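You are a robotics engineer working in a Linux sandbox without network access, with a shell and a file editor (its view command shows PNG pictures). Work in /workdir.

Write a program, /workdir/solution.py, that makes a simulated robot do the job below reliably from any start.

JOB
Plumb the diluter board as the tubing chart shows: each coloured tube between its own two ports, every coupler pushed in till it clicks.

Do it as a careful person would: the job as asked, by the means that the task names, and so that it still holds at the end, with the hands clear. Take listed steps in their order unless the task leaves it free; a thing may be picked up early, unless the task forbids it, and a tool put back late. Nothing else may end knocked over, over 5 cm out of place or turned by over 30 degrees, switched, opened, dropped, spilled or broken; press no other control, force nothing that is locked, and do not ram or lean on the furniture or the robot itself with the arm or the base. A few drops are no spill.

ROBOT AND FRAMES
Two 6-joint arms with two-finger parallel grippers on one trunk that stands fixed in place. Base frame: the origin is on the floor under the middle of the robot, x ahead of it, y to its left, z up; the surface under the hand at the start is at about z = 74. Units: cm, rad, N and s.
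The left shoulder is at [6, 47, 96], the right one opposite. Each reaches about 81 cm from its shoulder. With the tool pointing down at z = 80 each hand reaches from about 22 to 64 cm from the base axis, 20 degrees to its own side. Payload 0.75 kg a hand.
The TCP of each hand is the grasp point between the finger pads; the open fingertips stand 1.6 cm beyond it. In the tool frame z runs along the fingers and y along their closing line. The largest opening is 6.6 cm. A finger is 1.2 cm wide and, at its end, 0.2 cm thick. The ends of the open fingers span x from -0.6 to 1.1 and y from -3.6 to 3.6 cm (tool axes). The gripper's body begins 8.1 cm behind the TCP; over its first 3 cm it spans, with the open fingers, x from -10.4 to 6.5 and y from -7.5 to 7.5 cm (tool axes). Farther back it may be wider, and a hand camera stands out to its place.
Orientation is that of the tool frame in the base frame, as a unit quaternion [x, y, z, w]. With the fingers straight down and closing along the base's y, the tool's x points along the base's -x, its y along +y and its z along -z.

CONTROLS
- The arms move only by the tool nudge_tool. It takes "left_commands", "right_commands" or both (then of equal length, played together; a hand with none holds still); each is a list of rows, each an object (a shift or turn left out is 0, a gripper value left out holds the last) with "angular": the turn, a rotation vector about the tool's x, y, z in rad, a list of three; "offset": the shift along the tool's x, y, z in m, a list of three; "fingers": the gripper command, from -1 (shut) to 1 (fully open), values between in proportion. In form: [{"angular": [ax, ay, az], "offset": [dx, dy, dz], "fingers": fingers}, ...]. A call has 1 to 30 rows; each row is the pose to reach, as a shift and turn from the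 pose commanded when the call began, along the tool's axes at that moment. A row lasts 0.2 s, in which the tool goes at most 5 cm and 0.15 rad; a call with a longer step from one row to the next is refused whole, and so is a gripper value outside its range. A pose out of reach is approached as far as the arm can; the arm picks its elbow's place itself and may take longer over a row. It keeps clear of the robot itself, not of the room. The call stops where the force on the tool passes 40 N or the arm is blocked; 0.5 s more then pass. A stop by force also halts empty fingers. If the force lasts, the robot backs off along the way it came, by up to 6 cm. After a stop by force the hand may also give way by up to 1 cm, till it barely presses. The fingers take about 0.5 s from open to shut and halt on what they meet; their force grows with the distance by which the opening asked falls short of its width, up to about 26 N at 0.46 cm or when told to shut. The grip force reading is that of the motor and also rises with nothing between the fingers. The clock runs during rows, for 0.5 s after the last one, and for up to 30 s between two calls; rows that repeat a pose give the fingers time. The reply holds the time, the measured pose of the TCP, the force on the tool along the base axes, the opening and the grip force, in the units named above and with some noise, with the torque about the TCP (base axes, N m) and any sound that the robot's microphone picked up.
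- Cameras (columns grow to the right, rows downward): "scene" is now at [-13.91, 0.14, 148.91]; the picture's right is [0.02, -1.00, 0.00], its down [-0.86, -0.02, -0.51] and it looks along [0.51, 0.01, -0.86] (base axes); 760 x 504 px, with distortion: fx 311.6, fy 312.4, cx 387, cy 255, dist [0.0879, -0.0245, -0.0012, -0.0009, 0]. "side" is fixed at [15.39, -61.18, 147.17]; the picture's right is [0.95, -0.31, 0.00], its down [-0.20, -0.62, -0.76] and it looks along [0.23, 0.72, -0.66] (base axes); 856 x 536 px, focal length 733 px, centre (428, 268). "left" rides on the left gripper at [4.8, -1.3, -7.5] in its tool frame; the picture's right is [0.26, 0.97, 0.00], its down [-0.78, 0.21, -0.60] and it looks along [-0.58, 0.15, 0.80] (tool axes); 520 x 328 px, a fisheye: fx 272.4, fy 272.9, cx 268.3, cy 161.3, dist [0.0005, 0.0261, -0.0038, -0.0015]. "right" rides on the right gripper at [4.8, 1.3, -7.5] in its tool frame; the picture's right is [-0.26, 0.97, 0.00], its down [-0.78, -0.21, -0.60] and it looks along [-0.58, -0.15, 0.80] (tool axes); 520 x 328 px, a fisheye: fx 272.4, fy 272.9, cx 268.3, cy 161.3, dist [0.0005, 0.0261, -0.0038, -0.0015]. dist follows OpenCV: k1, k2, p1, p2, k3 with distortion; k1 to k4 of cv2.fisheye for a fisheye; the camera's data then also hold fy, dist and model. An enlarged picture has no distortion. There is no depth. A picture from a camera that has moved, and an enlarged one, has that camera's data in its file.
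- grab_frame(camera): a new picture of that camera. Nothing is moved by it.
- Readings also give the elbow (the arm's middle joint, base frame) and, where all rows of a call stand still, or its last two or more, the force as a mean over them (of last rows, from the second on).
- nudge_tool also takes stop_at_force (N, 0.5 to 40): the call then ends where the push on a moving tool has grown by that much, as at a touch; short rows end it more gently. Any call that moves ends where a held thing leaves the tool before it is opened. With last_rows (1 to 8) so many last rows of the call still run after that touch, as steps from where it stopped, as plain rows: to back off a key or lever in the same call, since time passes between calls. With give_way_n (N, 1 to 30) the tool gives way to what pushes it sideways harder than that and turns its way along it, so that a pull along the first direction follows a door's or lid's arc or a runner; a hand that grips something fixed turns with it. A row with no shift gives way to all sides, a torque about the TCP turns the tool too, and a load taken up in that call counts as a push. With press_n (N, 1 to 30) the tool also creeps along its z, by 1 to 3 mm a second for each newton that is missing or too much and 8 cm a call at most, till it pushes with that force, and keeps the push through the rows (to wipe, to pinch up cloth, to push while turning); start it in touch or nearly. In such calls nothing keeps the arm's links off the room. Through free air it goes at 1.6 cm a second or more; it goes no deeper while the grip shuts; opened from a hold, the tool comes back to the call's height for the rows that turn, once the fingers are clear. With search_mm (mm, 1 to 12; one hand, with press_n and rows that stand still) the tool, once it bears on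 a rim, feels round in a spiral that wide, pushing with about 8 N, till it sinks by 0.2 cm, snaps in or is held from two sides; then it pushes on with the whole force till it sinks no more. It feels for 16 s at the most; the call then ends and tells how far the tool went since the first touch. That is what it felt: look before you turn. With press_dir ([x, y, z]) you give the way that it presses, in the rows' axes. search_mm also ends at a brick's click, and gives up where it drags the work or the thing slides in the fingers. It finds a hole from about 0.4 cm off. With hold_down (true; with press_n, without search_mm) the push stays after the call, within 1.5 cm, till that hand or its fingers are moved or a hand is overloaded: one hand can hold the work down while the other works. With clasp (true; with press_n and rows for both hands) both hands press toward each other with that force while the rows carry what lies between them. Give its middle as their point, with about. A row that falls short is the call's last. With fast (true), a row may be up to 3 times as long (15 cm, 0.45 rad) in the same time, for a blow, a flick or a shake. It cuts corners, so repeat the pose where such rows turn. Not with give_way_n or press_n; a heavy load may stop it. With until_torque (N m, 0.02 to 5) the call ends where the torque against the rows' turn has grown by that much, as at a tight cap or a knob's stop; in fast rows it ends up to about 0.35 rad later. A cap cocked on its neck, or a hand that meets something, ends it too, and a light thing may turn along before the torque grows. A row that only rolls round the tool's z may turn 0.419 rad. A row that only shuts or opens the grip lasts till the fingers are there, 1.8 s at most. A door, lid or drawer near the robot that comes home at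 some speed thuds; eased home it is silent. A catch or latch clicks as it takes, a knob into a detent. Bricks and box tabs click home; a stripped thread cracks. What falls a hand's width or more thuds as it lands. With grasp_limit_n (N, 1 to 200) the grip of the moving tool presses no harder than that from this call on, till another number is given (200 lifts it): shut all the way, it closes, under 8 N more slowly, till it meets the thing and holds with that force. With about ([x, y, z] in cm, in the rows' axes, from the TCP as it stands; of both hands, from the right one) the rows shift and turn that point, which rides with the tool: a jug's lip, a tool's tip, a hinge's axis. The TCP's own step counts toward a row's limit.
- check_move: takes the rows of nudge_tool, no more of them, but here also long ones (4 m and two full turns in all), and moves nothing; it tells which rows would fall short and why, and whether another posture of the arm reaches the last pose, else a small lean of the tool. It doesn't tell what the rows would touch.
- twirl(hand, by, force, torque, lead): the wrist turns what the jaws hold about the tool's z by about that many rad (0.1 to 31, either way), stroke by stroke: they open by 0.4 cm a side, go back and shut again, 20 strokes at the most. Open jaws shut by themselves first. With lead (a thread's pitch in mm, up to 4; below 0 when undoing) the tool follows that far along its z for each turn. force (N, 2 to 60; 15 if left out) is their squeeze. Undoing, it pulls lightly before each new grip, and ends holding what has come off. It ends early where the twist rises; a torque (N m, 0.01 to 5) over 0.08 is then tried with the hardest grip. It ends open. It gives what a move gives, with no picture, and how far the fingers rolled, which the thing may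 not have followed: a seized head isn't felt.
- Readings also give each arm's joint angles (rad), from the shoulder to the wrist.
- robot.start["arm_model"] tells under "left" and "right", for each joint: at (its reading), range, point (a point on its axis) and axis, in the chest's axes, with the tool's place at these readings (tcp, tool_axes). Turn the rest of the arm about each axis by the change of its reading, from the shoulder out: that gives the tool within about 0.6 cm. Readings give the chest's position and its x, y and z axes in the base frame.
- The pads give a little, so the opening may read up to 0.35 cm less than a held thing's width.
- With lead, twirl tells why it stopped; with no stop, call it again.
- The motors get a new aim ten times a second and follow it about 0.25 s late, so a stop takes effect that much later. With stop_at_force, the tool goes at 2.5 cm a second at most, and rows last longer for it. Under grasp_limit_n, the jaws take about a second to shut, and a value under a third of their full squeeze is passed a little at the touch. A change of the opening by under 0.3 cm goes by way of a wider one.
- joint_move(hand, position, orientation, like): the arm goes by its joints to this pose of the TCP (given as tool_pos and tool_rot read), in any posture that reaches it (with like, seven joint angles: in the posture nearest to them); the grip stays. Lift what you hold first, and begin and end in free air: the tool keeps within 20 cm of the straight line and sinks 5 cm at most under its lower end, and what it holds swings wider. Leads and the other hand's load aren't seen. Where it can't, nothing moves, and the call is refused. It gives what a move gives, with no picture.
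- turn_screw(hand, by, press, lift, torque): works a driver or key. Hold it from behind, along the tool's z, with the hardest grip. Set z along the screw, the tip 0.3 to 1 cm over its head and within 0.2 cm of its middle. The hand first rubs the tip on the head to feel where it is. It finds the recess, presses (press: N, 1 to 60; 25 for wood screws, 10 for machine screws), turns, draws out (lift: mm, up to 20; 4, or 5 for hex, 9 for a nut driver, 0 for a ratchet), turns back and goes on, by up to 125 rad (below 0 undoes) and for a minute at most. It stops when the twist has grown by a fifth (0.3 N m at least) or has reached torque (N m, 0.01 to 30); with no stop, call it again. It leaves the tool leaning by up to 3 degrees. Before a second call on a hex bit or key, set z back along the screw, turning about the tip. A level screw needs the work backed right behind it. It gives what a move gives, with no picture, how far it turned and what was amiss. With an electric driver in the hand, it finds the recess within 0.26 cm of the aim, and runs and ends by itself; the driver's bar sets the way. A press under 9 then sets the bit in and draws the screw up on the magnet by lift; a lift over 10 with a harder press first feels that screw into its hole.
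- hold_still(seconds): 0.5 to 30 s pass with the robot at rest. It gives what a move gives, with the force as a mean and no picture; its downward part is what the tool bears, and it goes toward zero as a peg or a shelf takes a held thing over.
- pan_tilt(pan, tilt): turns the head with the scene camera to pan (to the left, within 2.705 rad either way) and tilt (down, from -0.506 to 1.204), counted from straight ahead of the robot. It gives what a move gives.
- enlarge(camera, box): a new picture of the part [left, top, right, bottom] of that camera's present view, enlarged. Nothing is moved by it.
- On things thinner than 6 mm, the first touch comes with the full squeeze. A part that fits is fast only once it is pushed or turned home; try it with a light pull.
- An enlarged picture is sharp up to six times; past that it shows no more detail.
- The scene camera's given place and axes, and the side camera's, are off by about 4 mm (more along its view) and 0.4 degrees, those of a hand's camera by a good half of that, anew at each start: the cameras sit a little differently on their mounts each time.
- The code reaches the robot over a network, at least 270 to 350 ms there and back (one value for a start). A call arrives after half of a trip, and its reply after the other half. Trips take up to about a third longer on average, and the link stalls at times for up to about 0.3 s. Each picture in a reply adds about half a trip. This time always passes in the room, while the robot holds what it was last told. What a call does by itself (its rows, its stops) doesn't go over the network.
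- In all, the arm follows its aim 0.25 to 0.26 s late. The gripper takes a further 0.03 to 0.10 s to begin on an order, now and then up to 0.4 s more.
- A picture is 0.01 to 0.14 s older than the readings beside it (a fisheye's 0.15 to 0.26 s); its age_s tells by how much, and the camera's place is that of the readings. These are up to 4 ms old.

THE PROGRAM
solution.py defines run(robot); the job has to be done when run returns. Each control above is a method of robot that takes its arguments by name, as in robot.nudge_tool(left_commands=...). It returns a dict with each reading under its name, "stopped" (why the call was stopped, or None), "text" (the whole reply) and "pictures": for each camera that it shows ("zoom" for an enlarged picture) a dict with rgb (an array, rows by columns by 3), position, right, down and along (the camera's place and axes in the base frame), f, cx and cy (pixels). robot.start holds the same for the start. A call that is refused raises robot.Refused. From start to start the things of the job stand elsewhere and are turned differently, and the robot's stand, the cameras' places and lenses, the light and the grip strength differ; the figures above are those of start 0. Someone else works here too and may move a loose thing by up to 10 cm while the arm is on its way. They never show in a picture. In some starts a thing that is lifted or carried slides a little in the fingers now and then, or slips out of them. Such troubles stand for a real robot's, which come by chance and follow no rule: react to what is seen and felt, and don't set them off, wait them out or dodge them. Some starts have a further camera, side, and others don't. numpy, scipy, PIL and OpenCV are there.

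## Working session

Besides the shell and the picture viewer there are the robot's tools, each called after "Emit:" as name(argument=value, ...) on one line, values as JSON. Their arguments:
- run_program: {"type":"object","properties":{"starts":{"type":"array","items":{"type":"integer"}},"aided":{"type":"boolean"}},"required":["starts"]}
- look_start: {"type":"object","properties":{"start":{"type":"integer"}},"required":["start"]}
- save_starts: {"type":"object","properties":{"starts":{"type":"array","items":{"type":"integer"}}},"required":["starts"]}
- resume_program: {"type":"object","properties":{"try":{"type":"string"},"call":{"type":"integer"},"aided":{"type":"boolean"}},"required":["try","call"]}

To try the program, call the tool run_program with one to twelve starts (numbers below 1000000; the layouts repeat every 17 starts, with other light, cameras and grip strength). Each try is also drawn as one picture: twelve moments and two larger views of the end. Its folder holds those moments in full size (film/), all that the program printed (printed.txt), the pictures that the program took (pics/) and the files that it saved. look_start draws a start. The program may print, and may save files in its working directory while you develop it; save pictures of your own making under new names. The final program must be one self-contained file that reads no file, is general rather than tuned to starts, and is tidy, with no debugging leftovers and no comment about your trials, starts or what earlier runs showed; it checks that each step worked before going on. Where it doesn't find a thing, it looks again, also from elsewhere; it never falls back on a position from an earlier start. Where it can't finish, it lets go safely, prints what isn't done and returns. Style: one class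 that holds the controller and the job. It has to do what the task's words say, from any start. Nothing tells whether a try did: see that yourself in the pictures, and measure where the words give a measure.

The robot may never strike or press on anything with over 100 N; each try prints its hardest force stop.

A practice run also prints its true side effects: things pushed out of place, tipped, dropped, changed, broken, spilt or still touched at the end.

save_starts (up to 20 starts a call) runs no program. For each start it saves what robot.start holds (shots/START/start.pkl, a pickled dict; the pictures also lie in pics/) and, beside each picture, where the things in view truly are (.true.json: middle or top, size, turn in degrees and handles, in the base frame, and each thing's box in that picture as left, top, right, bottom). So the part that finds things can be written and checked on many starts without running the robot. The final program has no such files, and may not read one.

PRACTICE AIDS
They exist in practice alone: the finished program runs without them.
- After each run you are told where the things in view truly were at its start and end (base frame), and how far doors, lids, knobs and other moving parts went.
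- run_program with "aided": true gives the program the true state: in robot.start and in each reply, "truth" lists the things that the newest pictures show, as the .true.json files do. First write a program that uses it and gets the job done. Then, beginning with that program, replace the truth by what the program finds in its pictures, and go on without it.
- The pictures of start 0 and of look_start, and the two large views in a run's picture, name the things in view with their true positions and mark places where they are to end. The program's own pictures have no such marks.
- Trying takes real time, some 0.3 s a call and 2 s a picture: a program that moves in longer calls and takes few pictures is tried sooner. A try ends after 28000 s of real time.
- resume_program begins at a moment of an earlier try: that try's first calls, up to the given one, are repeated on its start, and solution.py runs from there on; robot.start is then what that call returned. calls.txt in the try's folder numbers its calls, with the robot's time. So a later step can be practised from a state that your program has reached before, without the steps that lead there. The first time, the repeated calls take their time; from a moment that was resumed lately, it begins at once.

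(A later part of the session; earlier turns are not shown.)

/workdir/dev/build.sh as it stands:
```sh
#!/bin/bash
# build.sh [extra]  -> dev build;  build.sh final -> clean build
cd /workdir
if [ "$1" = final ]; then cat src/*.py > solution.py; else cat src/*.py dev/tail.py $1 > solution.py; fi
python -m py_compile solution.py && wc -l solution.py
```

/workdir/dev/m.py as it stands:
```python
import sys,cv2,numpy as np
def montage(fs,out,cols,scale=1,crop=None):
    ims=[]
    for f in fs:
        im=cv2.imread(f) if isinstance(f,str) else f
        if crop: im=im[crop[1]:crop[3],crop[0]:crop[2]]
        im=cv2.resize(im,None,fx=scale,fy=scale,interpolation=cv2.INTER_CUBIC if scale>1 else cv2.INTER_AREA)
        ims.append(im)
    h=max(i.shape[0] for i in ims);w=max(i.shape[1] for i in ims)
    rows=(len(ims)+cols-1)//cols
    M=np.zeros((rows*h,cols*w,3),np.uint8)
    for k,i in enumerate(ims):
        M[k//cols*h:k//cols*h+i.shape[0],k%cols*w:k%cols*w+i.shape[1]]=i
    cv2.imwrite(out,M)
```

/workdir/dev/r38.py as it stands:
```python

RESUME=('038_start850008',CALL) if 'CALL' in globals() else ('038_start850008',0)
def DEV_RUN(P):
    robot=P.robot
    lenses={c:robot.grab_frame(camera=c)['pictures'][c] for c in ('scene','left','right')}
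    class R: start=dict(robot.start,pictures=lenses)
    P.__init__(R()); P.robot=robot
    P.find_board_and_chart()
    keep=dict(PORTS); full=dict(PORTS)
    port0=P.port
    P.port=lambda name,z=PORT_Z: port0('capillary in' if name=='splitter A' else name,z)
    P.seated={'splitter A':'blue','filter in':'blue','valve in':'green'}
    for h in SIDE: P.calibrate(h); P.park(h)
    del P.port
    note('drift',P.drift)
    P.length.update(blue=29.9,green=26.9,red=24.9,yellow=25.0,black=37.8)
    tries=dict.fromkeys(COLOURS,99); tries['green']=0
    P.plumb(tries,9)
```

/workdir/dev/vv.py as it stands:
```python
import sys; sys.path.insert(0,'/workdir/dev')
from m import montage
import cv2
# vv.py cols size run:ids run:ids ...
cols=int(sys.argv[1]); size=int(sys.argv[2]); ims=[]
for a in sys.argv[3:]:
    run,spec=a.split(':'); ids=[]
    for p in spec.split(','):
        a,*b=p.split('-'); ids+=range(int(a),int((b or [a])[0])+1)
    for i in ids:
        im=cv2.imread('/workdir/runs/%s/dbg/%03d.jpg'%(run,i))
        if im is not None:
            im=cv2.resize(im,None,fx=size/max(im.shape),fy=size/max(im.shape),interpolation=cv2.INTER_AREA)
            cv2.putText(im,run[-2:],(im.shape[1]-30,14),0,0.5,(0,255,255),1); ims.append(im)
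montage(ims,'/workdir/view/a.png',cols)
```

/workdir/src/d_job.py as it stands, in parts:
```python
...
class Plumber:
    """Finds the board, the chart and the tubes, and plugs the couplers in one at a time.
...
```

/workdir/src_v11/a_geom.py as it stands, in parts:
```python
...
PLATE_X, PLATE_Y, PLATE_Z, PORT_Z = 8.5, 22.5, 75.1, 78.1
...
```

Emit:
resume_program(try="038_start850008", call=268, aided=true)

```text
start 850008: the program ran to its end; ended at 635 s after 7 calls; force stops 2, the hardest at 43 N; side effects: none; picture: runs/039_start850008/film.png
truly, at the start (base frame, cm): black tube middle [28.6, -6.7, 74.3]; black coupler middle [29.2, 12.3, 74.7], turned -2.0 degrees; black coupler middle [27.7, -25.7, 74.7], turned -2.0 degrees; blue tube middle [35.2, -12.6, 74.3]; blue coupler middle [32.5, 2.2, 74.7], turned 10.0 degrees; blue coupler middle [37.7, -27.4, 74.7], turned 10.0 degrees; green tube middle [40.6, 6.8, 74.4]; green coupler middle [44.3, 19.8, 74.7], turned -17.0 degrees; green coupler middle [36.6, -6.1, 74.7], turned -16.0 degrees; red tube middle [40.9, -7.4, 74.6]; red coupler middle [36.4, 4.3, 74.7], turned 9.0 degrees; red coupler middle [44.8, -19.3, 74.7], turned 17.0 degrees; yellow tube middle [43.2, 0.1, 74.6]; yellow coupler middle [40.1, 12.2, 74.7], turned 3.0 degrees; yellow coupler middle [46.0, -12.1, 74.7], turned 13.0 degrees; crusted mirror middle [57.5, -45.0, 76.0], turned -90.0 degrees
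truly, at the end (base frame, cm): black tube middle [28.6, -6.7, 74.3]; black coupler middle [29.2, 12.3, 74.7], turned -2.0 degrees; black coupler middle [27.7, -25.7, 74.7], turned -2.0 degrees; blue tube middle [60.0, 8.0, 86.3]; blue coupler middle [59.2, 15.0, 78.7], turned -47.0 degrees; blue coupler middle [60.8, 2.0, 78.7], turned 148.0 degrees; green tube middle [56.9, -11.0, 79.3]; green coupler middle [57.6, -4.3, 76.5], turned -40.0 degrees; green coupler middle [51.6, -8.0, 78.8], turned -122.0 degrees; red tube middle [43.6, -10.7, 74.8]; red coupler middle [43.5, 1.7, 74.7], turned 178.0 degrees; red coupler middle [45.8, -23.0, 74.7], turned 11.0 degrees; yellow tube middle [43.5, -6.3, 74.6]; yellow coupler middle [42.2, 6.1, 74.7], turned -176.0 degrees; yellow coupler middle [46.1, -18.6, 74.7], turned 11.0 degrees; thumb nut middle [46.7, -57.8, 82.8], turned -90.0 degrees
 with open('states.pkl', 'ab') as f: pickle.dump((_S['n'], {a: ({x: y for x, y in b.items() if x not in ('pictures', 'truth', 'arm_model')} if a == 'readings' else b) for a, b in self.__dict__.items() if a not in ('robot', 'lenses', 'scene_look', 'overview')}), f)
                                        ~~~~~~~~~~~^^^^^^^^^^^^^^^^^^^^^^^^^^^^^^^^^^^^^^^^^^^^^^^^^^^^^^^^^^^^^^^^^^^^^^^^^^^^^^^^^^^^^^^^^^^^^^^^^^^^^^^^^^^^^^^^^^^^^^^^^^^^^^^^^^^^^^^^^^^^^^^^^^^^^^^^^^^^^^^^^^^^^^^^^^^^^^^^^^^^^^^^^^^^^^^^^^^^^^^^^^^^^^^^^^^^^^^^
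AttributeError: Can't get local object 'DEV_RUN.<locals>.<lambda>'

t=633 calls=4 pics=2
```

```bash
cd /workdir && python - <<'E'
s=open('dev/r38.py').read()
s=s.replace("""    port0=P.port
    P.port=lambda name,z=PORT_Z: port0('capillary in' if name=='splitter A' else name,z)
""","""    port0=Plumber.port
    Plumber.port=lambda self,name,z=PORT_Z: port0(self,'capillary in' if name=='splitter A' else name,z)
""").replace("    del P.port\n","    Plumber.port=port0\n")
open('dev/r38.py','w').write(s)
E
dev/build.sh dev/r38.py
```

```text
2047 solution.py
```

Emit:
resume_program(try="038_start850008", call=268, aided=true)

```text
start 850008: the program ran to its end; ended at 903 s after 107 calls; force stops 0; side effects: none; picture: runs/040_start850008/film.png
truly, at the start (base frame, cm): black tube middle [28.6, -6.7, 74.3]; black coupler middle [29.2, 12.3, 74.7], turned -2.0 degrees; black coupler middle [27.7, -25.7, 74.7], turned -2.0 degrees; blue tube middle [35.2, -12.6, 74.3]; blue coupler middle [32.5, 2.2, 74.7], turned 10.0 degrees; blue coupler middle [37.7, -27.4, 74.7], turned 10.0 degrees; green tube middle [40.6, 6.8, 74.4]; green coupler middle [44.3, 19.8, 74.7], turned -17.0 degrees; green coupler middle [36.6, -6.1, 74.7], turned -16.0 degrees; red tube middle [40.9, -7.4, 74.6]; red coupler middle [36.4, 4.3, 74.7], turned 9.0 degrees; red coupler middle [44.8, -19.3, 74.7], turned 17.0 degrees; yellow tube middle [43.2, 0.1, 74.6]; yellow coupler middle [40.1, 12.2, 74.7], turned 3.0 degrees; yellow coupler middle [46.0, -12.1, 74.7], turned 13.0 degrees; crusted mirror middle [57.5, -45.0, 76.0], turned -90.0 degrees
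truly, at the end (base frame, cm): black tube middle [28.6, -6.7, 74.3]; black coupler middle [29.2, 12.3, 74.7], turned -2.0 degrees; black coupler middle [27.7, -25.7, 74.7], turned -2.0 degrees; blue tube middle [60.0, 8.0, 86.3]; blue coupler middle [59.2, 15.0, 78.7], turned -47.0 degrees; blue coupler middle [60.8, 2.0, 78.7], turned 148.0 degrees; green tube middle [53.5, -12.6, 84.0]; green coupler middle [52.9, -10.6, 79.2], turned 30.0 degrees; green coupler middle [51.6, -8.0, 78.8], turned -127.0 degrees; red tube middle [43.6, -10.7, 74.7]; red coupler middle [43.5, 1.7, 74.7], turned 179.0 degrees; red coupler middle [45.8, -23.0, 74.7], turned 11.0 degrees; yellow tube middle [43.5, -6.3, 74.6]; yellow coupler middle [42.2, 6.1, 74.7], turned -176.0 degrees; yellow coupler middle [46.1, -18.6, 74.7], turned 11.0 degrees; thumb nut middle [46.7, -57.8, 82.8], turned -90.0 degrees
t=902 calls=104 pics=40
```

```bash
cd /workdir && python dev/s.py 040_start850008 670 910 | grep -vE "seen (red|yellow|black)" | cut -c1-210 | head -150; python dev/vv.py 6 300 040_start850008:7-40 2>&1 | tail -2
```

```text
===== 040_start850008
678.7 #20 drive r 33 to [48.27 -12.19 95.33] err [-0.29 -0.00 0.17] dq (4, -65, 123, -1, -56, 0) w 6.59 F (-4, -3, 0) 
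678.7 #21 fit_arch (pic8, pic9) apex [53.82 -9.43 90.23] -> [58.38 -14.98 78.89] [59.98 -12.74 78.65] [60.25 -9.96 78.72]
678.7 #21 < find_arch arr(25, 3) 
678.7 #21 > advance green PLAN 25.9 r neck9 a52 5,2>-21,-10 h20
678.7 #21 > approach green PLAN 25.9 r neck9 a52 5,2>-21,-10 h20
688.4 #23 drive r 30 to [60.25 -15.20 85.03] err [-0.08 -0.01 0.24] dq (1, -8, 8, -1, -1, -4) w 5.00 F (1, 0, 2) 
688.4 #24 fit_tube pic10 green at [60.51 -10.91 78.70] d [0.20 -0.01 0.01] ax [0.03 1.00 0.03]
688.4 #24 < approach ((PLAN 25.9 r neck9 a52 5,2>-21,-10 h20), ([60.76 -2.24 78.95], [0.03 1.00 0.03])) 
688.4 #24 > pick right green PLAN 25.9 r neck9 a52 5,2>-21,-10 h20 ([60.76 -2.24 78.95], [0.03 1.00 0.03])
691.6 #25 drive r 9 to [60.45 -13.01 81.16] err [0.25 -0.12 0.27] dq (-2, -4, -2, -4, -4, 1) w 2.66 F (-11, -4, 1) 
691.6 #26 fit_tube pic11 green at [60.70 -10.91 78.67] d [0.18 -0.00 -0.03] ax [0.04 1.00 0.03]
694.4 #27 drive r 7 to [60.62 -11.99 79.22] err [0.09 -0.05 0.32] dq (0, -9, 7, -5, -5, 0) w 2.66 F (-2, -1, 2) 
696.4 #28 drive r 6 to [60.62 -11.99 79.22] err [-0.20 0.03 0.13] dq (0, -5, 6, 4, 6, -1) w 2.77 F (-5, -3, 6) 
698.4 #29 drive r 6 to [60.62 -11.99 79.22] err [0.01 -0.06 0.07] dq (0, -3, 3, -3, -1, -1) w 2.74 F (-9, -6, 6) 
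698.4 #30 fit_tube pic12 green at [60.77 -10.91 78.64] d [0.08 0.00 -0.03] ax [0.03 1.00 0.03]
700.1 #31 grip r 0 -> 0.48 20.70
700.1 #31 < pick True 
700.1 #31 > put_down right green [60.01 -29.13 78.95]
716.2 #34 drive r 63 to [40.10 -11.91 84.94] err [0.27 -0.22 0.09] dq (-6, -1, -1, -5, 1, 5) w 0.48 F (1, 0, 4) 
716.2 #34 < put_down None 
716.2 #34 > let_go right
717.4 #35 grip r 2.70 -> 2.66 0.10
719.2 #36 drive r 5 to [39.21 -12.39 89.82] err [-0.10 -0.07 -0.06] dq (2, -2, 5, -3, -2, 6) w 2.66 F (0, 1, -4) 
719.2 #36 < let_go None 
724.0 #37 drive r 20 to [28.00 -45.00 102.00] err [0.02 0.17 0.17] dq (2, -3, -4, 6, 2, 0) w 4.96 F (4, 1, 0) 
724.0 #37 < advance None 
724.0 #38 > search green
731.7 #40 drive l 21 to [31.28 17.25 96.00] err [-0.19 0.19 -0.18] dq (1, -7, 17, -1, -9, 0) w 6.59 F (-4, 5, -1) 
738.1 #42 drive l 25 to [31.84 -0.04 95.90] err [-0.16 0.00 0.09] dq (3, -38, 74, 0, -35, -1) w 6.59 F (0, -1, 1) 
742.9 #44 drive l 17 to [49.59 16.54 96.00] err [0.11 0.16 0.33] dq (-4, -2, -7, 1, 5, -5) w 6.59 F (-4, 3, -4) 
747.0 #46 drive l 14 to [43.09 6.91 92.99] err [-0.12 -0.15 0.30] dq (4, -5, 0, 0, 1, -1) w 6.59 F (0, 1, 1) 
755.9 #49 drive l 33 to [28.00 45.00 102.00] err [0.06 -0.12 0.24] dq (6, -3, -6, -1, 3, 2) w 4.96 F (5, -1, 2) 
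761.5 #51 drive r 19 to [31.08 -22.59 96.00] err [-0.19 -0.02 -0.02] dq (0, -1, 3, 6, 3, 2) w 6.59 F (-4, -3, 0) 
766.0 #53 drive r 16 to [30.27 -37.28 96.00] err [-0.03 0.21 -0.02] dq (3, -1, 1, 7, -4, 0) w 6.59 F (3, 2, 0) 
772.8 #55 drive r 27 to [49.48 -21.76 96.00] err [-0.06 0.02 -0.01] dq (-2, -4, 7, 7, -4, -2) w 6.59 F (-9, -6, -2) 
777.6 #57 drive r 17 to [49.09 -36.69 96.00] err [-0.09 0.02 -0.28] dq (-2, 3, 5, 6, -1, -2) w 6.59 F (11, 2, 1) 
783.4 #59 drive r 22 to [28.00 -45.00 102.00] err [0.06 0.15 0.12] dq (3, -1, -3, 4, 0, 9) w 4.96 F (4, 1, 2) 
783.4 #59 < search NOPLAN 
783.4 #59 > advance green NOPLAN
783.4 #59 > approach green NOPLAN
783.4 #59 < approach ((), None) 
783.4 #59 < advance None 
783.4 #60 > search green
790.8 #62 drive l 20 to [31.28 17.25 96.00] err [-0.11 0.00 -0.04] dq (1, 1, 1, 2, 2, -3) w 6.59 F (-5, 5, -1) 
797.2 #64 drive l 25 to [31.84 -0.04 95.90] err [-0.17 0.08 0.10] dq (2, -22, 41, -1, -14, 1) w 6.59 F (-3, 3, 1) 
802.0 #66 drive l 17 to [49.59 16.54 96.00] err [-0.19 0.05 -0.42] dq (1, -16, 46, 1, -24, 2) w 6.59 F (3, -3, -3) 
806.3 #68 drive l 15 to [43.09 6.91 92.99] err [-0.17 -0.07 0.15] dq (3, -28, 52, 0, -24, 2) w 6.59 F (-4, 4, 0) 
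815.0 #71 drive l 32 to [28.00 45.00 102.00] err [-0.05 -0.14 0.13] dq (9, -7, 1, -3, -2, 3) w 4.96 F (4, -1, 2) 
820.6 #73 drive r 19 to [31.08 -22.59 96.00] err [-0.12 0.23 -0.24] dq (3, 8, -2, 7, -1, 3) w 6.59 F (-3, -4, -1) 
825.2 #75 drive r 16 to [30.27 -37.28 96.00] err [0.05 0.16 0.12] dq (1, -1, -4, 6, 1, -5) w 6.59 F (5, 2, 1) 
832.0 #77 drive r 27 to [49.48 -21.76 96.00] err [-0.16 -0.03 0.02] dq (-2, -12, 22, 9, -10, -2) w 6.59 F (-10, -6, -3) 
836.8 #79 drive r 17 to [49.09 -36.69 96.00] err [0.01 0.20 -0.25] dq (1, 4, 2, 8, -5, -3) w 6.59 F (10, 3, 1) 
842.5 #81 drive r 22 to [28.00 -45.00 102.00] err [-0.12 0.33 0.06] dq (8, -7, 3, 8, -1, 5) w 4.96 F (4, 0, 2) 
842.5 #81 < search NOPLAN 
842.5 #81 > advance green NOPLAN
842.5 #81 > approach green NOPLAN
842.5 #81 < approach ((), None) 
842.5 #81 < advance None 
842.5 #82 > search green
850.3 #84 drive l 21 to [31.28 17.25 96.00] err [0.02 0.01 -0.22] dq (-2, 4, 2, 3, -3, -4) w 6.59 F (-4, 6, -2) 
856.6 #86 drive l 25 to [31.84 -0.04 95.90] err [-0.14 0.07 -0.05] dq (1, -48, 99, 2, -47, -2) w 6.59 F (-3, 6, -1) 
861.4 #88 drive l 17 to [49.59 16.54 96.00] err [0.24 -0.10 0.05] dq (-1, 38, -76, 1, 38, 0) w 6.59 F (3, -2, -2) 
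865.6 #90 drive l 14 to [43.09 6.91 92.99] err [-0.17 -0.10 -0.49] dq (2, -46, 109, 4, -59, 0) w 6.59 F (-3, 1, -1) 
874.3 #93 drive l 32 to [28.00 45.00 102.00] err [0.03 0.01 0.09] dq (0, -4, 0, -1, -2, -4) w 4.96 F (3, -2, 3) 
879.9 #95 drive r 19 to [31.08 -22.59 96.00] err [-0.30 0.21 -0.12] dq (7, 3, 1, 6, 2, 9) w 6.59 F (-4, -4, -1) 
884.4 #97 drive r 16 to [30.27 -37.28 96.00] err [0.07 0.19 0.12] dq (2, 1, -6, 5, 3, 0) w 6.59 F (5, 3, 1) 
891.2 #99 drive r 27 to [49.48 -21.76 96.00] err [-0.05 0.13 -0.21] dq (0, 2, 3, 8, -4, 0) w 6.59 F (-10, -6, -3) 
896.1 #101 drive r 17 to [49.09 -36.69 96.00] err [-0.08 0.16 -0.08] dq (1, 4, -3, 7, 6, -1) w 6.59 F (10, 3, 1) 
902.0 #103 drive r 22 to [28.00 -45.00 102.00] err [0.04 0.12 0.11] dq (2, 0, -3, 4, 2, -1) w 4.96 F (4, 0, 2) 
902.0 #103 < search NOPLAN 
902.0 #103 > advance green NOPLAN
902.0 #103 > approach green NOPLAN
902.0 #103 < approach ((), None) 
902.0 #103 < advance None 
902.0 #104 END seated {splitter A:blue, filter in:blue, valve in:green}
```

View /workdir/view/a.png

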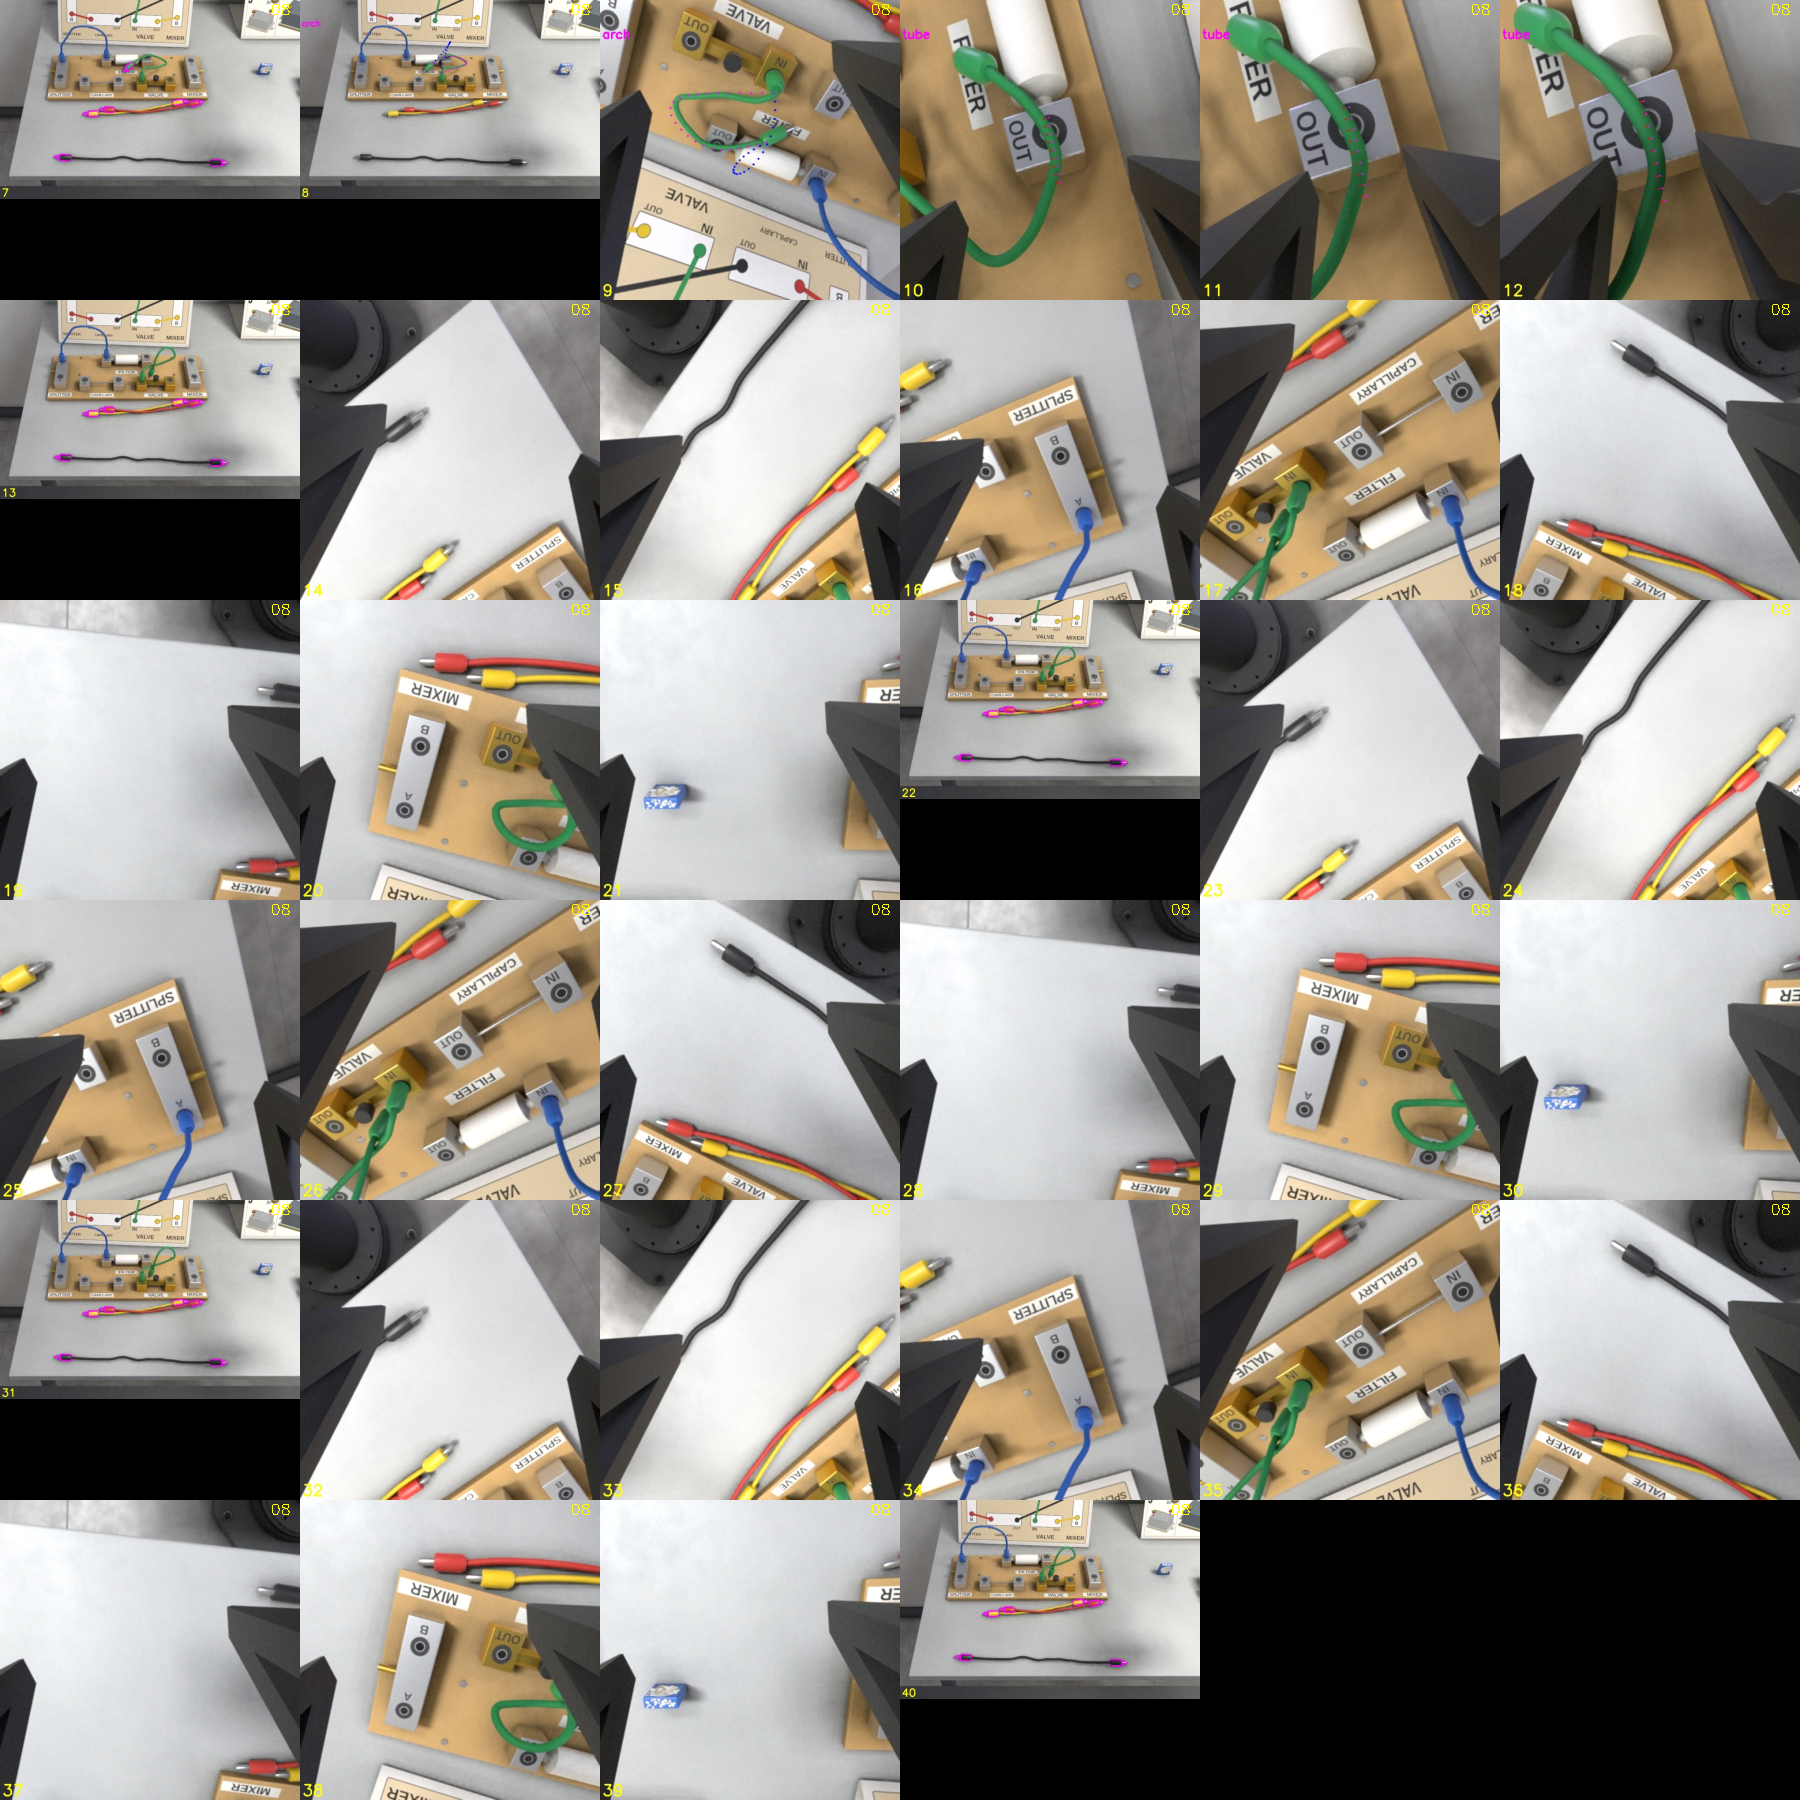

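Emit:
resume_program(try="038_start850008", call=188, aided=true)

```text
start 850008: the program ran to its end; ended at 797 s after 157 calls; force stops 0; side effects: none; picture: runs/041_start850008/film.png
truly, at the start (base frame, cm): black tube middle [28.6, -6.7, 74.3]; black coupler middle [29.2, 12.3, 74.7], turned -2.0 degrees; black coupler middle [27.7, -25.7, 74.7], turned -2.0 degrees; blue tube middle [35.2, -12.6, 74.3]; blue coupler middle [32.5, 2.2, 74.7], turned 10.0 degrees; blue coupler middle [37.7, -27.4, 74.7], turned 10.0 degrees; green tube middle [40.6, 6.8, 74.4]; green coupler middle [44.3, 19.8, 74.7], turned -17.0 degrees; green coupler middle [36.6, -6.1, 74.7], turned -16.0 degrees; red tube middle [40.9, -7.4, 74.6]; red coupler middle [36.4, 4.3, 74.7], turned 9.0 degrees; red coupler middle [44.8, -19.3, 74.7], turned 17.0 degrees; yellow tube middle [43.2, 0.1, 74.6]; yellow coupler middle [40.1, 12.2, 74.7], turned 3.0 degrees; yellow coupler middle [46.0, -12.1, 74.7], turned 13.0 degrees; crusted mirror middle [57.5, -45.0, 76.0], turned -90.0 degrees
truly, at the end (base frame, cm): black tube middle [28.6, -6.7, 74.3]; black coupler middle [29.2, 12.3, 74.7], turned -2.0 degrees; black coupler middle [27.7, -25.7, 74.7], turned -2.0 degrees; blue tube middle [60.0, 8.0, 86.3]; blue coupler middle [59.2, 15.0, 78.7], turned -47.0 degrees; blue coupler middle [60.7, 2.0, 78.7], turned 147.0 degrees; green tube middle [57.4, -8.1, 85.1]; green coupler middle [60.8, -10.0, 78.7], turned 58.0 degrees; green coupler middle [51.6, -8.0, 78.7], turned -78.0 degrees; red tube middle [43.6, -10.7, 74.7]; red coupler middle [43.5, 1.7, 74.7], turned 178.0 degrees; red coupler middle [45.8, -23.0, 74.7], turned 11.0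 degrees; yellow tube middle [43.5, -6.3, 74.6]; yellow coupler middle [42.3, 6.1, 74.7], turned -176.0 degrees; yellow coupler middle [46.1, -18.6, 74.7], turned 11.0 degrees; thumb nut middle [46.7, -57.8, 82.8], turned -90.0 degrees
t=796 calls=154 pics=49
```

```bash
cd /workdir && python dev/s.py 041_start850008 455 800 | grep -vE "seen (red|yellow|black)|SIGHT|fit_port| push " | cut -c1-200 | head -170; python dev/vv.py 7 260 041_start850008:7-49 2>&1 | tail -2
```

```text
===== 041_start850008
458.2 #12 drive r 27 to [57.30 -22.10 85.10] err [-0.17 -0.03 -0.08] dq (1, -4, 11, 1, -3, 1) w 3.59 F (-10, -4, 1) 
458.2 #13 fit_fingers pic5 ([0.48 -0.00 -0.32], 0.78)
458.2 #14 < calibrate True 
465.5 #15 drive r 27 to [28.00 -45.00 102.00] err [-0.10 0.20 0.11] dq (11, -5, 0, -2, 3, 10) w 5.00 F (5, 0, 1) 
465.5 #15 drift {left:[0.33 -0.65 -0.09], right:[0.10 -0.52 0.03]}
465.5 #16 seen green pic7 [46.52 10.34 75.74] [0.04 0.56 -0.83] true-seen [0.08 -0.04 -0.04]
465.5 #16 > advance green PLAN 12.6 l a52 -9,14>-18,7 h-40
465.5 #16 > approach green PLAN 12.6 l a52 -9,14>-18,7 h-40
475.0 #18 drive l 23 to [45.54 11.30 83.29] err [0.16 -0.09 0.11] dq (-2, 2, -7, 5, 2, -5) w 4.96 F (-5, 4, 1) 
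475.0 #19 fit_coupler pic8 green at [46.30 10.41 75.83] d [-0.22 0.07 0.09] ax [-0.18 0.59 -0.79] deg 12.81 m 1.00 0.88
475.0 #19 < approach ((PLAN 12.6 l a52 -9,14>-18,7 h-40), ([46.30 10.41 75.83], [-0.18 0.59 -0.79])) 
475.0 #19 > pick left green PLAN 12.6 l a52 -9,14>-18,7 h-40 ([46.30 10.41 75.83], [-0.18 0.59 -0.79])
479.0 #20 drive l 8 to [46.10 10.35 79.71] err [0.16 -0.23 0.36] dq (-1, -2, -8, 8, 2, -5) w 2.66 F (-2, 2, 1) 
479.0 #21 fit_coupler pic9 green at [46.31 10.55 75.91] d [0.02 0.14 0.09] ax [-0.22 0.66 -0.71] deg 6.55 m 1.00 0.91
481.8 #22 drive l 7 to [46.42 10.01 77.58] err [0.20 0.11 0.11] dq (-1, -3, 1, -10, -4, -1) w 2.66 F (0, 1, 2) 
483.8 #23 drive l 6 to [46.42 10.01 77.58] err [-0.05 0.13 -0.12] dq (-2, 0, 4, 4, 0, -3) w 2.66 F (-4, 4, 2) 
485.8 #24 drive l 6 to [46.42 10.01 77.58] err [-0.10 -0.03 -0.04] dq (3, 0, 0, -5, 2, 5) w 2.66 F (-6, 6, 1) 
485.8 #25 fit_coupler pic10 green at [46.27 10.58 75.82] d [-0.04 0.03 -0.09] ax [-0.22 0.66 -0.72] deg 0.23 m 1.00 0.91
487.7 #26 grip l 0 -> 1.37 19.70
487.7 #26 < pick True 
487.7 #26 > put_down left green [54.18 -15.31 75.83]
493.4 #27 drive l 20 to [38.41 3.23 77.87] err [-0.21 -0.02 -0.07] dq (4, 1, -1, -1, 6, -4) w 1.37 F (-2, 2, 3) 
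493.4 #27 < put_down None 
493.4 #27 > let_go left
495.0 #28 grip l 2.70 -> 2.66 0.10
496.8 #29 drive l 5 to [37.36 3.84 82.67] err [-0.11 0.15 -0.27] dq (-2, 1, 8, 6, -5, 0) w 2.66 F (6, -7, -3) 
496.8 #29 < let_go None 
502.4 #30 drive l 24 to [28.00 45.00 102.00] err [-0.04 -0.08 -0.01] dq (-1, -4, 4, 6, -4, -4) w 4.96 F (5, -1, 1) 
502.4 #30 < advance None 
502.4 #31 seen green pic11 [43.80 9.22 75.75] [-0.11 0.54 -0.83] true-seen [-0.00 -0.02 -0.05]
502.4 #31 > advance green PLAN 17.1 l a52 -12,13>-21,2 h-20
502.4 #31 > approach green PLAN 17.1 l a52 -12,13>-21,2 h-20
512.1 #33 drive l 23 to [43.58 10.26 83.35] err [-0.03 -0.04 0.06] dq (-1, -2, 3, 8, -3, -8) w 4.96 F (-4, 3, 1) 
512.1 #34 fit_coupler pic12 green at [43.52 9.37 75.89] d [-0.28 0.15 0.14] ax [-0.33 0.53 -0.78] deg 12.60 m 1.00 0.96
512.1 #34 < approach ((PLAN 17.1 l a52 -12,13>-21,2 h-20), ([43.52 9.37 75.89], [-0.33 0.53 -0.78])) 
512.1 #34 > pick left green PLAN 17.1 l a52 -12,13>-21,2 h-20 ([43.52 9.37 75.89], [-0.33 0.53 -0.78])
516.0 #35 drive l 8 to [43.75 9.47 79.76] err [-0.02 -0.09 0.18] dq (3, -3, -1, -8, 1, 7) w 2.66 F (-4, 4, 1) 
516.0 #36 fit_coupler pic13 green at [43.55 9.47 75.91] d [0.03 0.10 0.03] ax [-0.36 0.60 -0.71] deg 6.17 m 1.00 0.88
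518.9 #37 drive l 7 to [43.91 9.04 77.57] err [0.10 -0.15 0.05] dq (-2, 0, -1, 11, -7, -7) w 2.66 F (-2, 2, 2) 
520.9 #38 drive l 6 to [43.91 9.04 77.57] err [-0.02 0.09 0.10] dq (-1, 1, -5, 0, 12, -1) w 2.66 F (-5, 5, 2) 
520.9 #39 fit_coupler pic14 green at [43.52 9.49 75.86] d [-0.03 0.02 -0.05] ax [-0.36 0.60 -0.71] deg 0.06 m 1.00 0.91
522.8 #40 grip l 0 -> 1.37 20.10
522.8 #40 < pick True 
522.8 #40 > put_down left green [57.60 -13.55 75.89]
529.4 #41 drive l 25 to [35.47 -1.93 77.99] err [0.01 -0.11 0.05] dq (2, 4, -9, -4, 7, -1) w 1.37 F (0, 0, 2) 
529.4 #41 < put_down None 
529.4 #41 > let_go left
530.4 #42 grip l 2.70 -> 2.77 0.00
532.2 #43 drive l 5 to [34.51 -1.63 82.84] err [-0.04 0.15 -0.22] dq (-1, 4, -2, 4, 7, -2) w 2.77 F (5, -9, -3) 
532.2 #43 < let_go None 
538.0 #44 drive l 25 to [28.00 45.00 102.00] err [-0.17 -0.22 0.01] dq (8, -11, 8, 3, -5, 7) w 4.96 F (4, 0, 1) 
538.0 #44 < advance None 
538.0 #45 seen green pic15 [46.48 10.33 75.75] [0.03 0.55 -0.83] true-seen [0.12 -0.03 -0.05]
538.0 #45 > find_arch green
550.8 #49 drive l 33 to [42.41 6.84 94.24] err [-0.37 -0.27 0.01] dq (6, -41, 81, 8, -41, 4) w 6.55 F (-1, 3, 2) 
550.8 #50 fit_arch (pic16, pic17) apex [48.87 -0.95 84.73] -> [49.88 0.42 84.37] [49.16 2.87 82.94] [48.28 5.13 81.30]
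550.8 #50 < find_arch arr(25, 3) 
550.8 #50 > advance green PLAN 30.2 l neck7 a70 -10,15>-21,2 h-20
550.8 #50 > approach green PLAN 30.2 l neck7 a70 -10,15>-21,2 h-20
558.6 #51 drive l 24 to [46.57 5.98 87.93] err [-0.09 0.01 -0.23] dq (2, 4, 0, -3, 2, 0) w 4.96 F (8, -8, -2) 
558.6 #52 fit_tube pic18 green at [47.79 5.85 80.87] d [-0.18 0.01 0.15] ax [-0.36 0.69 -0.62]
558.6 #52 < approach ((PLAN 30.2 l neck7 a70 -10,15>-21,2 h-20), ([45.26 10.69 76.52], [-0.36 0.69 -0.62])) 
558.6 #52 > pick left green PLAN 30.2 l neck7 a70 -10,15>-21,2 h-20 ([45.26 10.69 76.52], [-0.36 0.69 -0.62])
561.8 #53 drive l 9 to [47.48 5.64 83.74] err [0.15 -0.03 0.21] dq (0, -2, -2, -9, -1, 1) w 2.66 F (-5, 6, 1) 
561.8 #54 fit_tube pic19 green at [47.82 5.88 80.88] d [0.03 0.03 0.01] ax [-0.37 0.69 -0.62]
564.5 #55 drive l 7 to [48.03 5.47 81.63] err [-0.11 -0.02 0.01] dq (2, -3, 5, -2, -3, 5) w 2.66 F (-6, 6, 2) 
564.5 #56 fit_tube pic20 green at [47.84 5.92 80.91] d [0.02 0.04 0.03] ax [-0.37 0.68 -0.63]
567.0 #57 drive l 6 to [48.08 5.53 81.67] err [0.01 -0.06 0.05] dq (0, 0, -1, 2, -2, -4) w 2.66 F (-3, 3, 2) 
567.0 #58 fit_tube pic21 green at [47.87 5.91 80.89] d [0.02 -0.01 -0.02] ax [-0.37 0.69 -0.63]
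568.8 #59 grip l 0 -> 0.41 20.20
568.8 #59 < pick True 
568.8 #59 > put_down left green [57.70 -13.16 76.52]
575.4 #60 drive l 25 to [39.09 -3.25 83.24] err [0.00 0.11 0.23] dq (0, -8, 9, -8, -3, 7) w 0.41 F (1, -1, 2) 
575.4 #60 < put_down None 
575.4 #60 > let_go left
576.6 #61 grip l 2.70 -> 2.70 0.10
578.4 #62 drive l 5 to [37.00 -2.39 87.76] err [-0.14 0.07 -0.16] dq (0, -1, 5, 9, -2, 0) w 2.70 F (3, -9, -2) 
578.4 #62 < let_go None 
584.0 #63 drive l 24 to [28.00 45.00 102.00] err [-0.09 -0.22 -0.00] dq (7, -7, 5, 3, -5, 7) w 5.00 F (4, -1, 0) 
584.0 #63 < advance None 
584.0 #64 seen green pic22 [46.42 10.16 75.79] [0.02 0.52 -0.85] true-seen [0.08 -0.06 -0.09]
584.0 #64 > find_arch green
596.5 #68 drive l 33 to [42.41 6.84 94.24] err [-0.33 -0.06 0.17] dq (3, -15, 25, 6, -4, 3) w 6.59 F (-3, 2, 1) 
596.5 #69 fit_arch (pic23, pic24) apex [48.89 -0.92 84.82] -> [49.85 0.57 84.52] [49.05 3.03 83.20] [48.16 5.24 81.56]
596.5 #69 < find_arch arr(25, 3) 
596.5 #69 > advance green PLAN 35.0 l neck7 a90 -10,15>-21,2 h-20
596.5 #69 > approach green PLAN 35.0 l neck7 a90 -10,15>-21,2 h-20
604.9 #70 drive l 28 to [43.70 6.08 86.50] err [0.05 0.01 0.03] dq (-2, -1, -4, 13, -2, -16) w 5.00 F (4, -7, -5) 
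604.9 #71 fit_tube pic25 green at [47.77 5.88 80.92] d [-0.08 -0.06 -0.03] ax [-0.36 0.63 -0.69]
604.9 #71 < approach ((PLAN 35.0 l neck7 a90 -10,15>-21,2 h-20), ([45.29 10.26 76.15], [-0.36 0.63 -0.69])) 
604.9 #71 > pick left green PLAN 35.0 l neck7 a90 -10,15>-21,2 h-20 ([45.29 10.26 76.15], [-0.36 0.63 -0.69])
608.1 #72 drive l 9 to [46.48 5.78 83.02] err [-0.04 -0.09 0.28] dq (0, -7, 1, 3, -4, -10) w 2.70 F (-2, 5, 3) 
608.1 #73 fit_tube pic26 green at [47.64 5.95 80.98] d [-0.13 0.07 0.07] ax [-0.36 0.63 -0.69]
610.9 #74 drive l 7 to [47.72 5.73 81.40] err [0.08 0.08 0.11] dq (-3, -4, 5, -8, -3, 7) w 2.70 F (-3, 4, 3) 
612.8 #75 drive l 6 to [47.72 5.73 81.40] err [-0.10 -0.24 -0.07] dq (4, 5, -7, 4, 2, -3) w 2.70 F (-4, 5, 2) 
614.8 #76 drive l 6 to [47.72 5.73 81.40] err [-0.04 0.03 -0.03] dq (0, -1, 2, 2, -1, 1) w 2.70 F (-3, 5, 3) 
614.8 #77 fit_tube pic27 green at [47.70 5.96 81.00] d [0.07 0.01 0.01] ax [-0.36 0.62 -0.69]
616.5 #78 grip l 0 -> 0.41 19.80
616.5 #78 < pick True 
616.5 #78 > put_down left green [58.53 -13.16 76.15]
621.6 #79 drive l 17 to [38.73 -3.12 82.62] err [-0.10 -0.27 0.21] dq (3, 0, -11, 15, 3, -16) w 0.41 F (-3, 6, 3) 
621.6 #79 < put_down None 
621.6 #79 > let_go left
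623.2 #80 grip l 2.70 -> 2.70 0.20
624.8 #81 drive l 4 to [35.60 -2.27 86.17] err [-0.15 -0.04 -0.19] dq (2, 2, 1, 1, -3, 9) w 2.70 F (3, -7, -4) 
624.8 #81 < let_go None 
632.5 #83 drive l 31 to [28.00 45.00 102.00] err [-0.09 -0.07 -0.01] dq (0, -6, 5, 4, -3, 0) w 5.00 F (5, -1, 2) 
632.5 #83 < advance None 
632.5 #84 seen green pic28 [46.38 10.24 75.75] [-0.00 0.56 -0.83] true-seen [0.02 -0.04 -0.05]
632.5 #84 > find_arch green
645.6 #88 drive l 33 to [42.41 6.83 94.22] err [-0.41 -0.10 -0.62] dq (5, -65, 153, 6, -77, 5) w 6.59 F (-4, 4, -2) 
645.6 #89 fit_arch (pic29, pic30) apex [48.95 -1.02 84.71] -> [49.82 0.48 84.41] [49.17 2.92 82.96] [48.32 5.16 81.32]
645.6 #89 < find_arch arr(25, 3) 
645.6 #89 > advance green PLAN 40.6 l neck7 a70 -10,15>-18,7 h-40
645.6 #89 > approach green PLAN 40.6 l neck7 a70 -10,15>-18,7 h-40
653.1 #90 drive l 23 to [46.61 6.01 87.94] err [-0.05 0.09 -0.25] dq (1, 2, 6, -8, -4, 3) w 5.00 F (8, -8, -2) 
653.1 #91 fit_tube pic31 green at [47.74 5.85 80.92] d [-0.27 -0.01 0.20] ax [-0.38 0.68 -0.63]
653.1 #91 < approach ((PLAN 40.6 l neck7 a70 -10,15>-18,7 h-40), ([45.11 10.58 76.56], [-0.38 0.68 -0.63])) 
653.1 #91 > pick left green PLAN 40.6 l neck7 a70 -10,15>-18,7 h-40 ([45.11 10.58 76.56], [-0.38 0.68 -0.63])
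656.1 #92 drive l 8 to [47.44 5.65 83.80] err [-0.01 0.07 0.23] dq (0, -8, 8, -3, -4, 3) w 2.70 F (-5, 4, 2) 
656.1 #93 fit_tube pic32 green at [47.73 5.92 81.01] d [-0.01 0.06 0.08] ax [-0.39 0.67 -0.63]
658.9 #94 drive l 7 to [47.96 5.52 81.76] err [0.06 0.04 0.02] dq (-3, -1, 0, 6, -2, -6) w 2.70 F (-5, 5, 2) 
658.9 #95 fit_tube pic33 green at [47.78 5.93 81.00] d [0.04 0.01 -0.01] ax [-0.39 0.67 -0.63]
660.6 #96 grip l 0 -> 0.41 20.10
660.6 #96 < pick True 
660.6 #96 > put_down left green [58.21 -12.92 76.56]
665.0 #97 drive l 14 to [41.46 0.67 83.20] err [-0.09 -0.03 0.13] dq (2, -3, 1, -2, 2, 3) w 0.41 F (1, 0, 3) 
665.0 #97 < put_down None 
665.0 #97 > let_go left
666.4 #98 grip l 2.70 -> 2.70 0.00
668.2 #99 drive l 5 to [39.68 2.08 87.55] err [-0.13 0.06 -0.13] dq (1, 0, 4, 0, 1, 9) w 2.70 F (4, -6, -4) 
668.2 #99 < let_go None 
673.4 #100 drive l 22 to [28.00 45.00 102.00] err [-0.03 -0.21 0.11] dq (6, -5, 0, 3, -2, 4) w 5.00 F (6, -1, 1) 
673.4 #100 < advance None 
673.4 #101 seen green pic34 [41.64 8.12 75.82] [-0.16 0.47 -0.87] true-seen [0.06 -0.02 -0.12]
673.4 #101 > find_arch green
686.4 #105 drive l 33 to [41.11 5.77 94.38] err [-0.23 -0.07 0.59] dq (1, -22, 23, 10, -6, -2) w 6.59 F (0, 0, 3) 
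686.4 #106 fit_arch (pic35, pic36) apex [47.21 -1.74 84.90] -> [48.01 -0.11 84.42] [46.67 2.07 83.01] [45.15 3.99 81.40]
686.4 #106 < find_arch arr(25, 3) 
686.4 #106 > advance green PLAN 44.3 r neck7 a52 -15,12>-21,2 h-20
686.4 #106 > approach green PLAN 44.3 r neck7 a52 -15,12>-21,2 h-20
696.6 #108 drive l 33 to [28.00 45.00 102.00] err [-0.03 -0.16 0.08] dq (3, -7, 2, 5, -4, 0) w 5.00 F (4, -1, 2) 
703.6 #110 drive r 26 to [43.98 2.32 88.08] err [-0.14 0.41 0.17] dq (4, 8, -20, 7, 12, 2) w 5.00 F (-5, -6, 1) 
703.6 #111 fit_tube pic37 green at [44.63 4.22 79.88] d [0.01 -0.36 -0.95] ax [-0.60 0.50 -0.62]
703.6 #111 < approach ((PLAN 44.3 r neck7 a52 -15,12>-21,2 h-20), ([40.43 7.72 75.55], [-0.60 0.50 -0.62])) 
703.6 #111 > pick right green PLAN 44.3 r neck7 a52 -15,12>-21,2 h-20 ([40.43 7.72 75.55], [-0.60 0.50 -0.62])
707.0 #112 drive r 10 to [44.74 3.04 82.82] err [0.11 0.08 0.41] dq (-2, -6, 1, 8, -4, 1) w 2.70 F (-2, -3, 3) 
707.0 #113 fit_tube pic38 green at [44.80 4.45 79.84] d [0.16 0.23 -0.04] ax [-0.61 0.49 -0.62]
709.7 #114 drive r 7 to [45.21 3.85 80.67] err [-0.20 -0.02 0.04] dq (4, -2, 0, -7, 8, 8) w 2.70 F (-5, -7, 2) 
711.7 #115 drive r 6 to [45.21 3.85 80.67] err [0.22 -0.03 0.05] dq (-3, 4, -9, -2, 4, 1) w 2.70 F (-6, -7, 1) 
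713.8 #116 drive r 6 to [45.21 3.85 80.67] err [0.07 0.02 0.06] dq (0, -1, 1, -2, -4, -3) w 2.70 F (-5, -7, 1) 
713.8 #117 fit_tube pic39 green at [44.85 4.53 79.84] d [0.05 0.08 0.00] ax [-0.61 0.49 -0.62]
715.6 #118 grip r 0 -> 0.44 19.90
715.6 #118 < pick True 
715.6 #118 > put_down right green [61.10 -9.50 75.55]
720.5 #119 drive r 16 to [39.33 -3.33 83.47] err [0.11 -0.07 0.11] dq (-3, -2, -1, 0, 2, -5) w 0.44 F (2, 1, 2) 
720.5 #119 < put_down None 
720.5 #119 > let_go right
721.7 #120 grip r 2.70 -> 2.74 0.00
723.5 #121 drive r 5 to [38.46 -3.03 88.37] err [-0.11 -0.03 -0.33] dq (0, 7, -1, 4, 3, 3) w 2.74 F (1, 2, -4) 
723.5 #121 < let_go None 
729.7 #122 drive r 27 to [28.00 -45.00 102.00] err [-0.13 0.29 0.03] dq (10, -4, 2, 4, 2, 10) w 5.03 F (4, 1, 1) 
729.7 #122 < advance None 
729.7 #123 seen green pic40 [44.98 9.70 75.67] [-0.14 0.59 -0.80] true-seen [-0.08 -0.00 0.03]
729.7 #123 > advance green PLAN 18.1 r a52 -11,13>filter out h70
729.7 #123 > approach green PLAN 18.1 r a52 -11,13>filter out h70
742.6 #126 drive r 35 to [41.69 8.00 82.39] err [0.00 0.10 0.23] dq (1, 1, -9, 4, 8, -4) w 5.03 F (-3, -7, 2) 
742.6 #127 fit_coupler pic41 green at [45.98 8.73 75.56] d [1.01 -0.98 -0.11] ax [-0.31 0.59 -0.75] deg 10.07 m 0.99 0.91
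742.6 #127 < approach ((PLAN 18.1 r a52 -11,13>filter out h70), ([45.98 8.73 75.56], [-0.31 0.59 -0.75])) 
```

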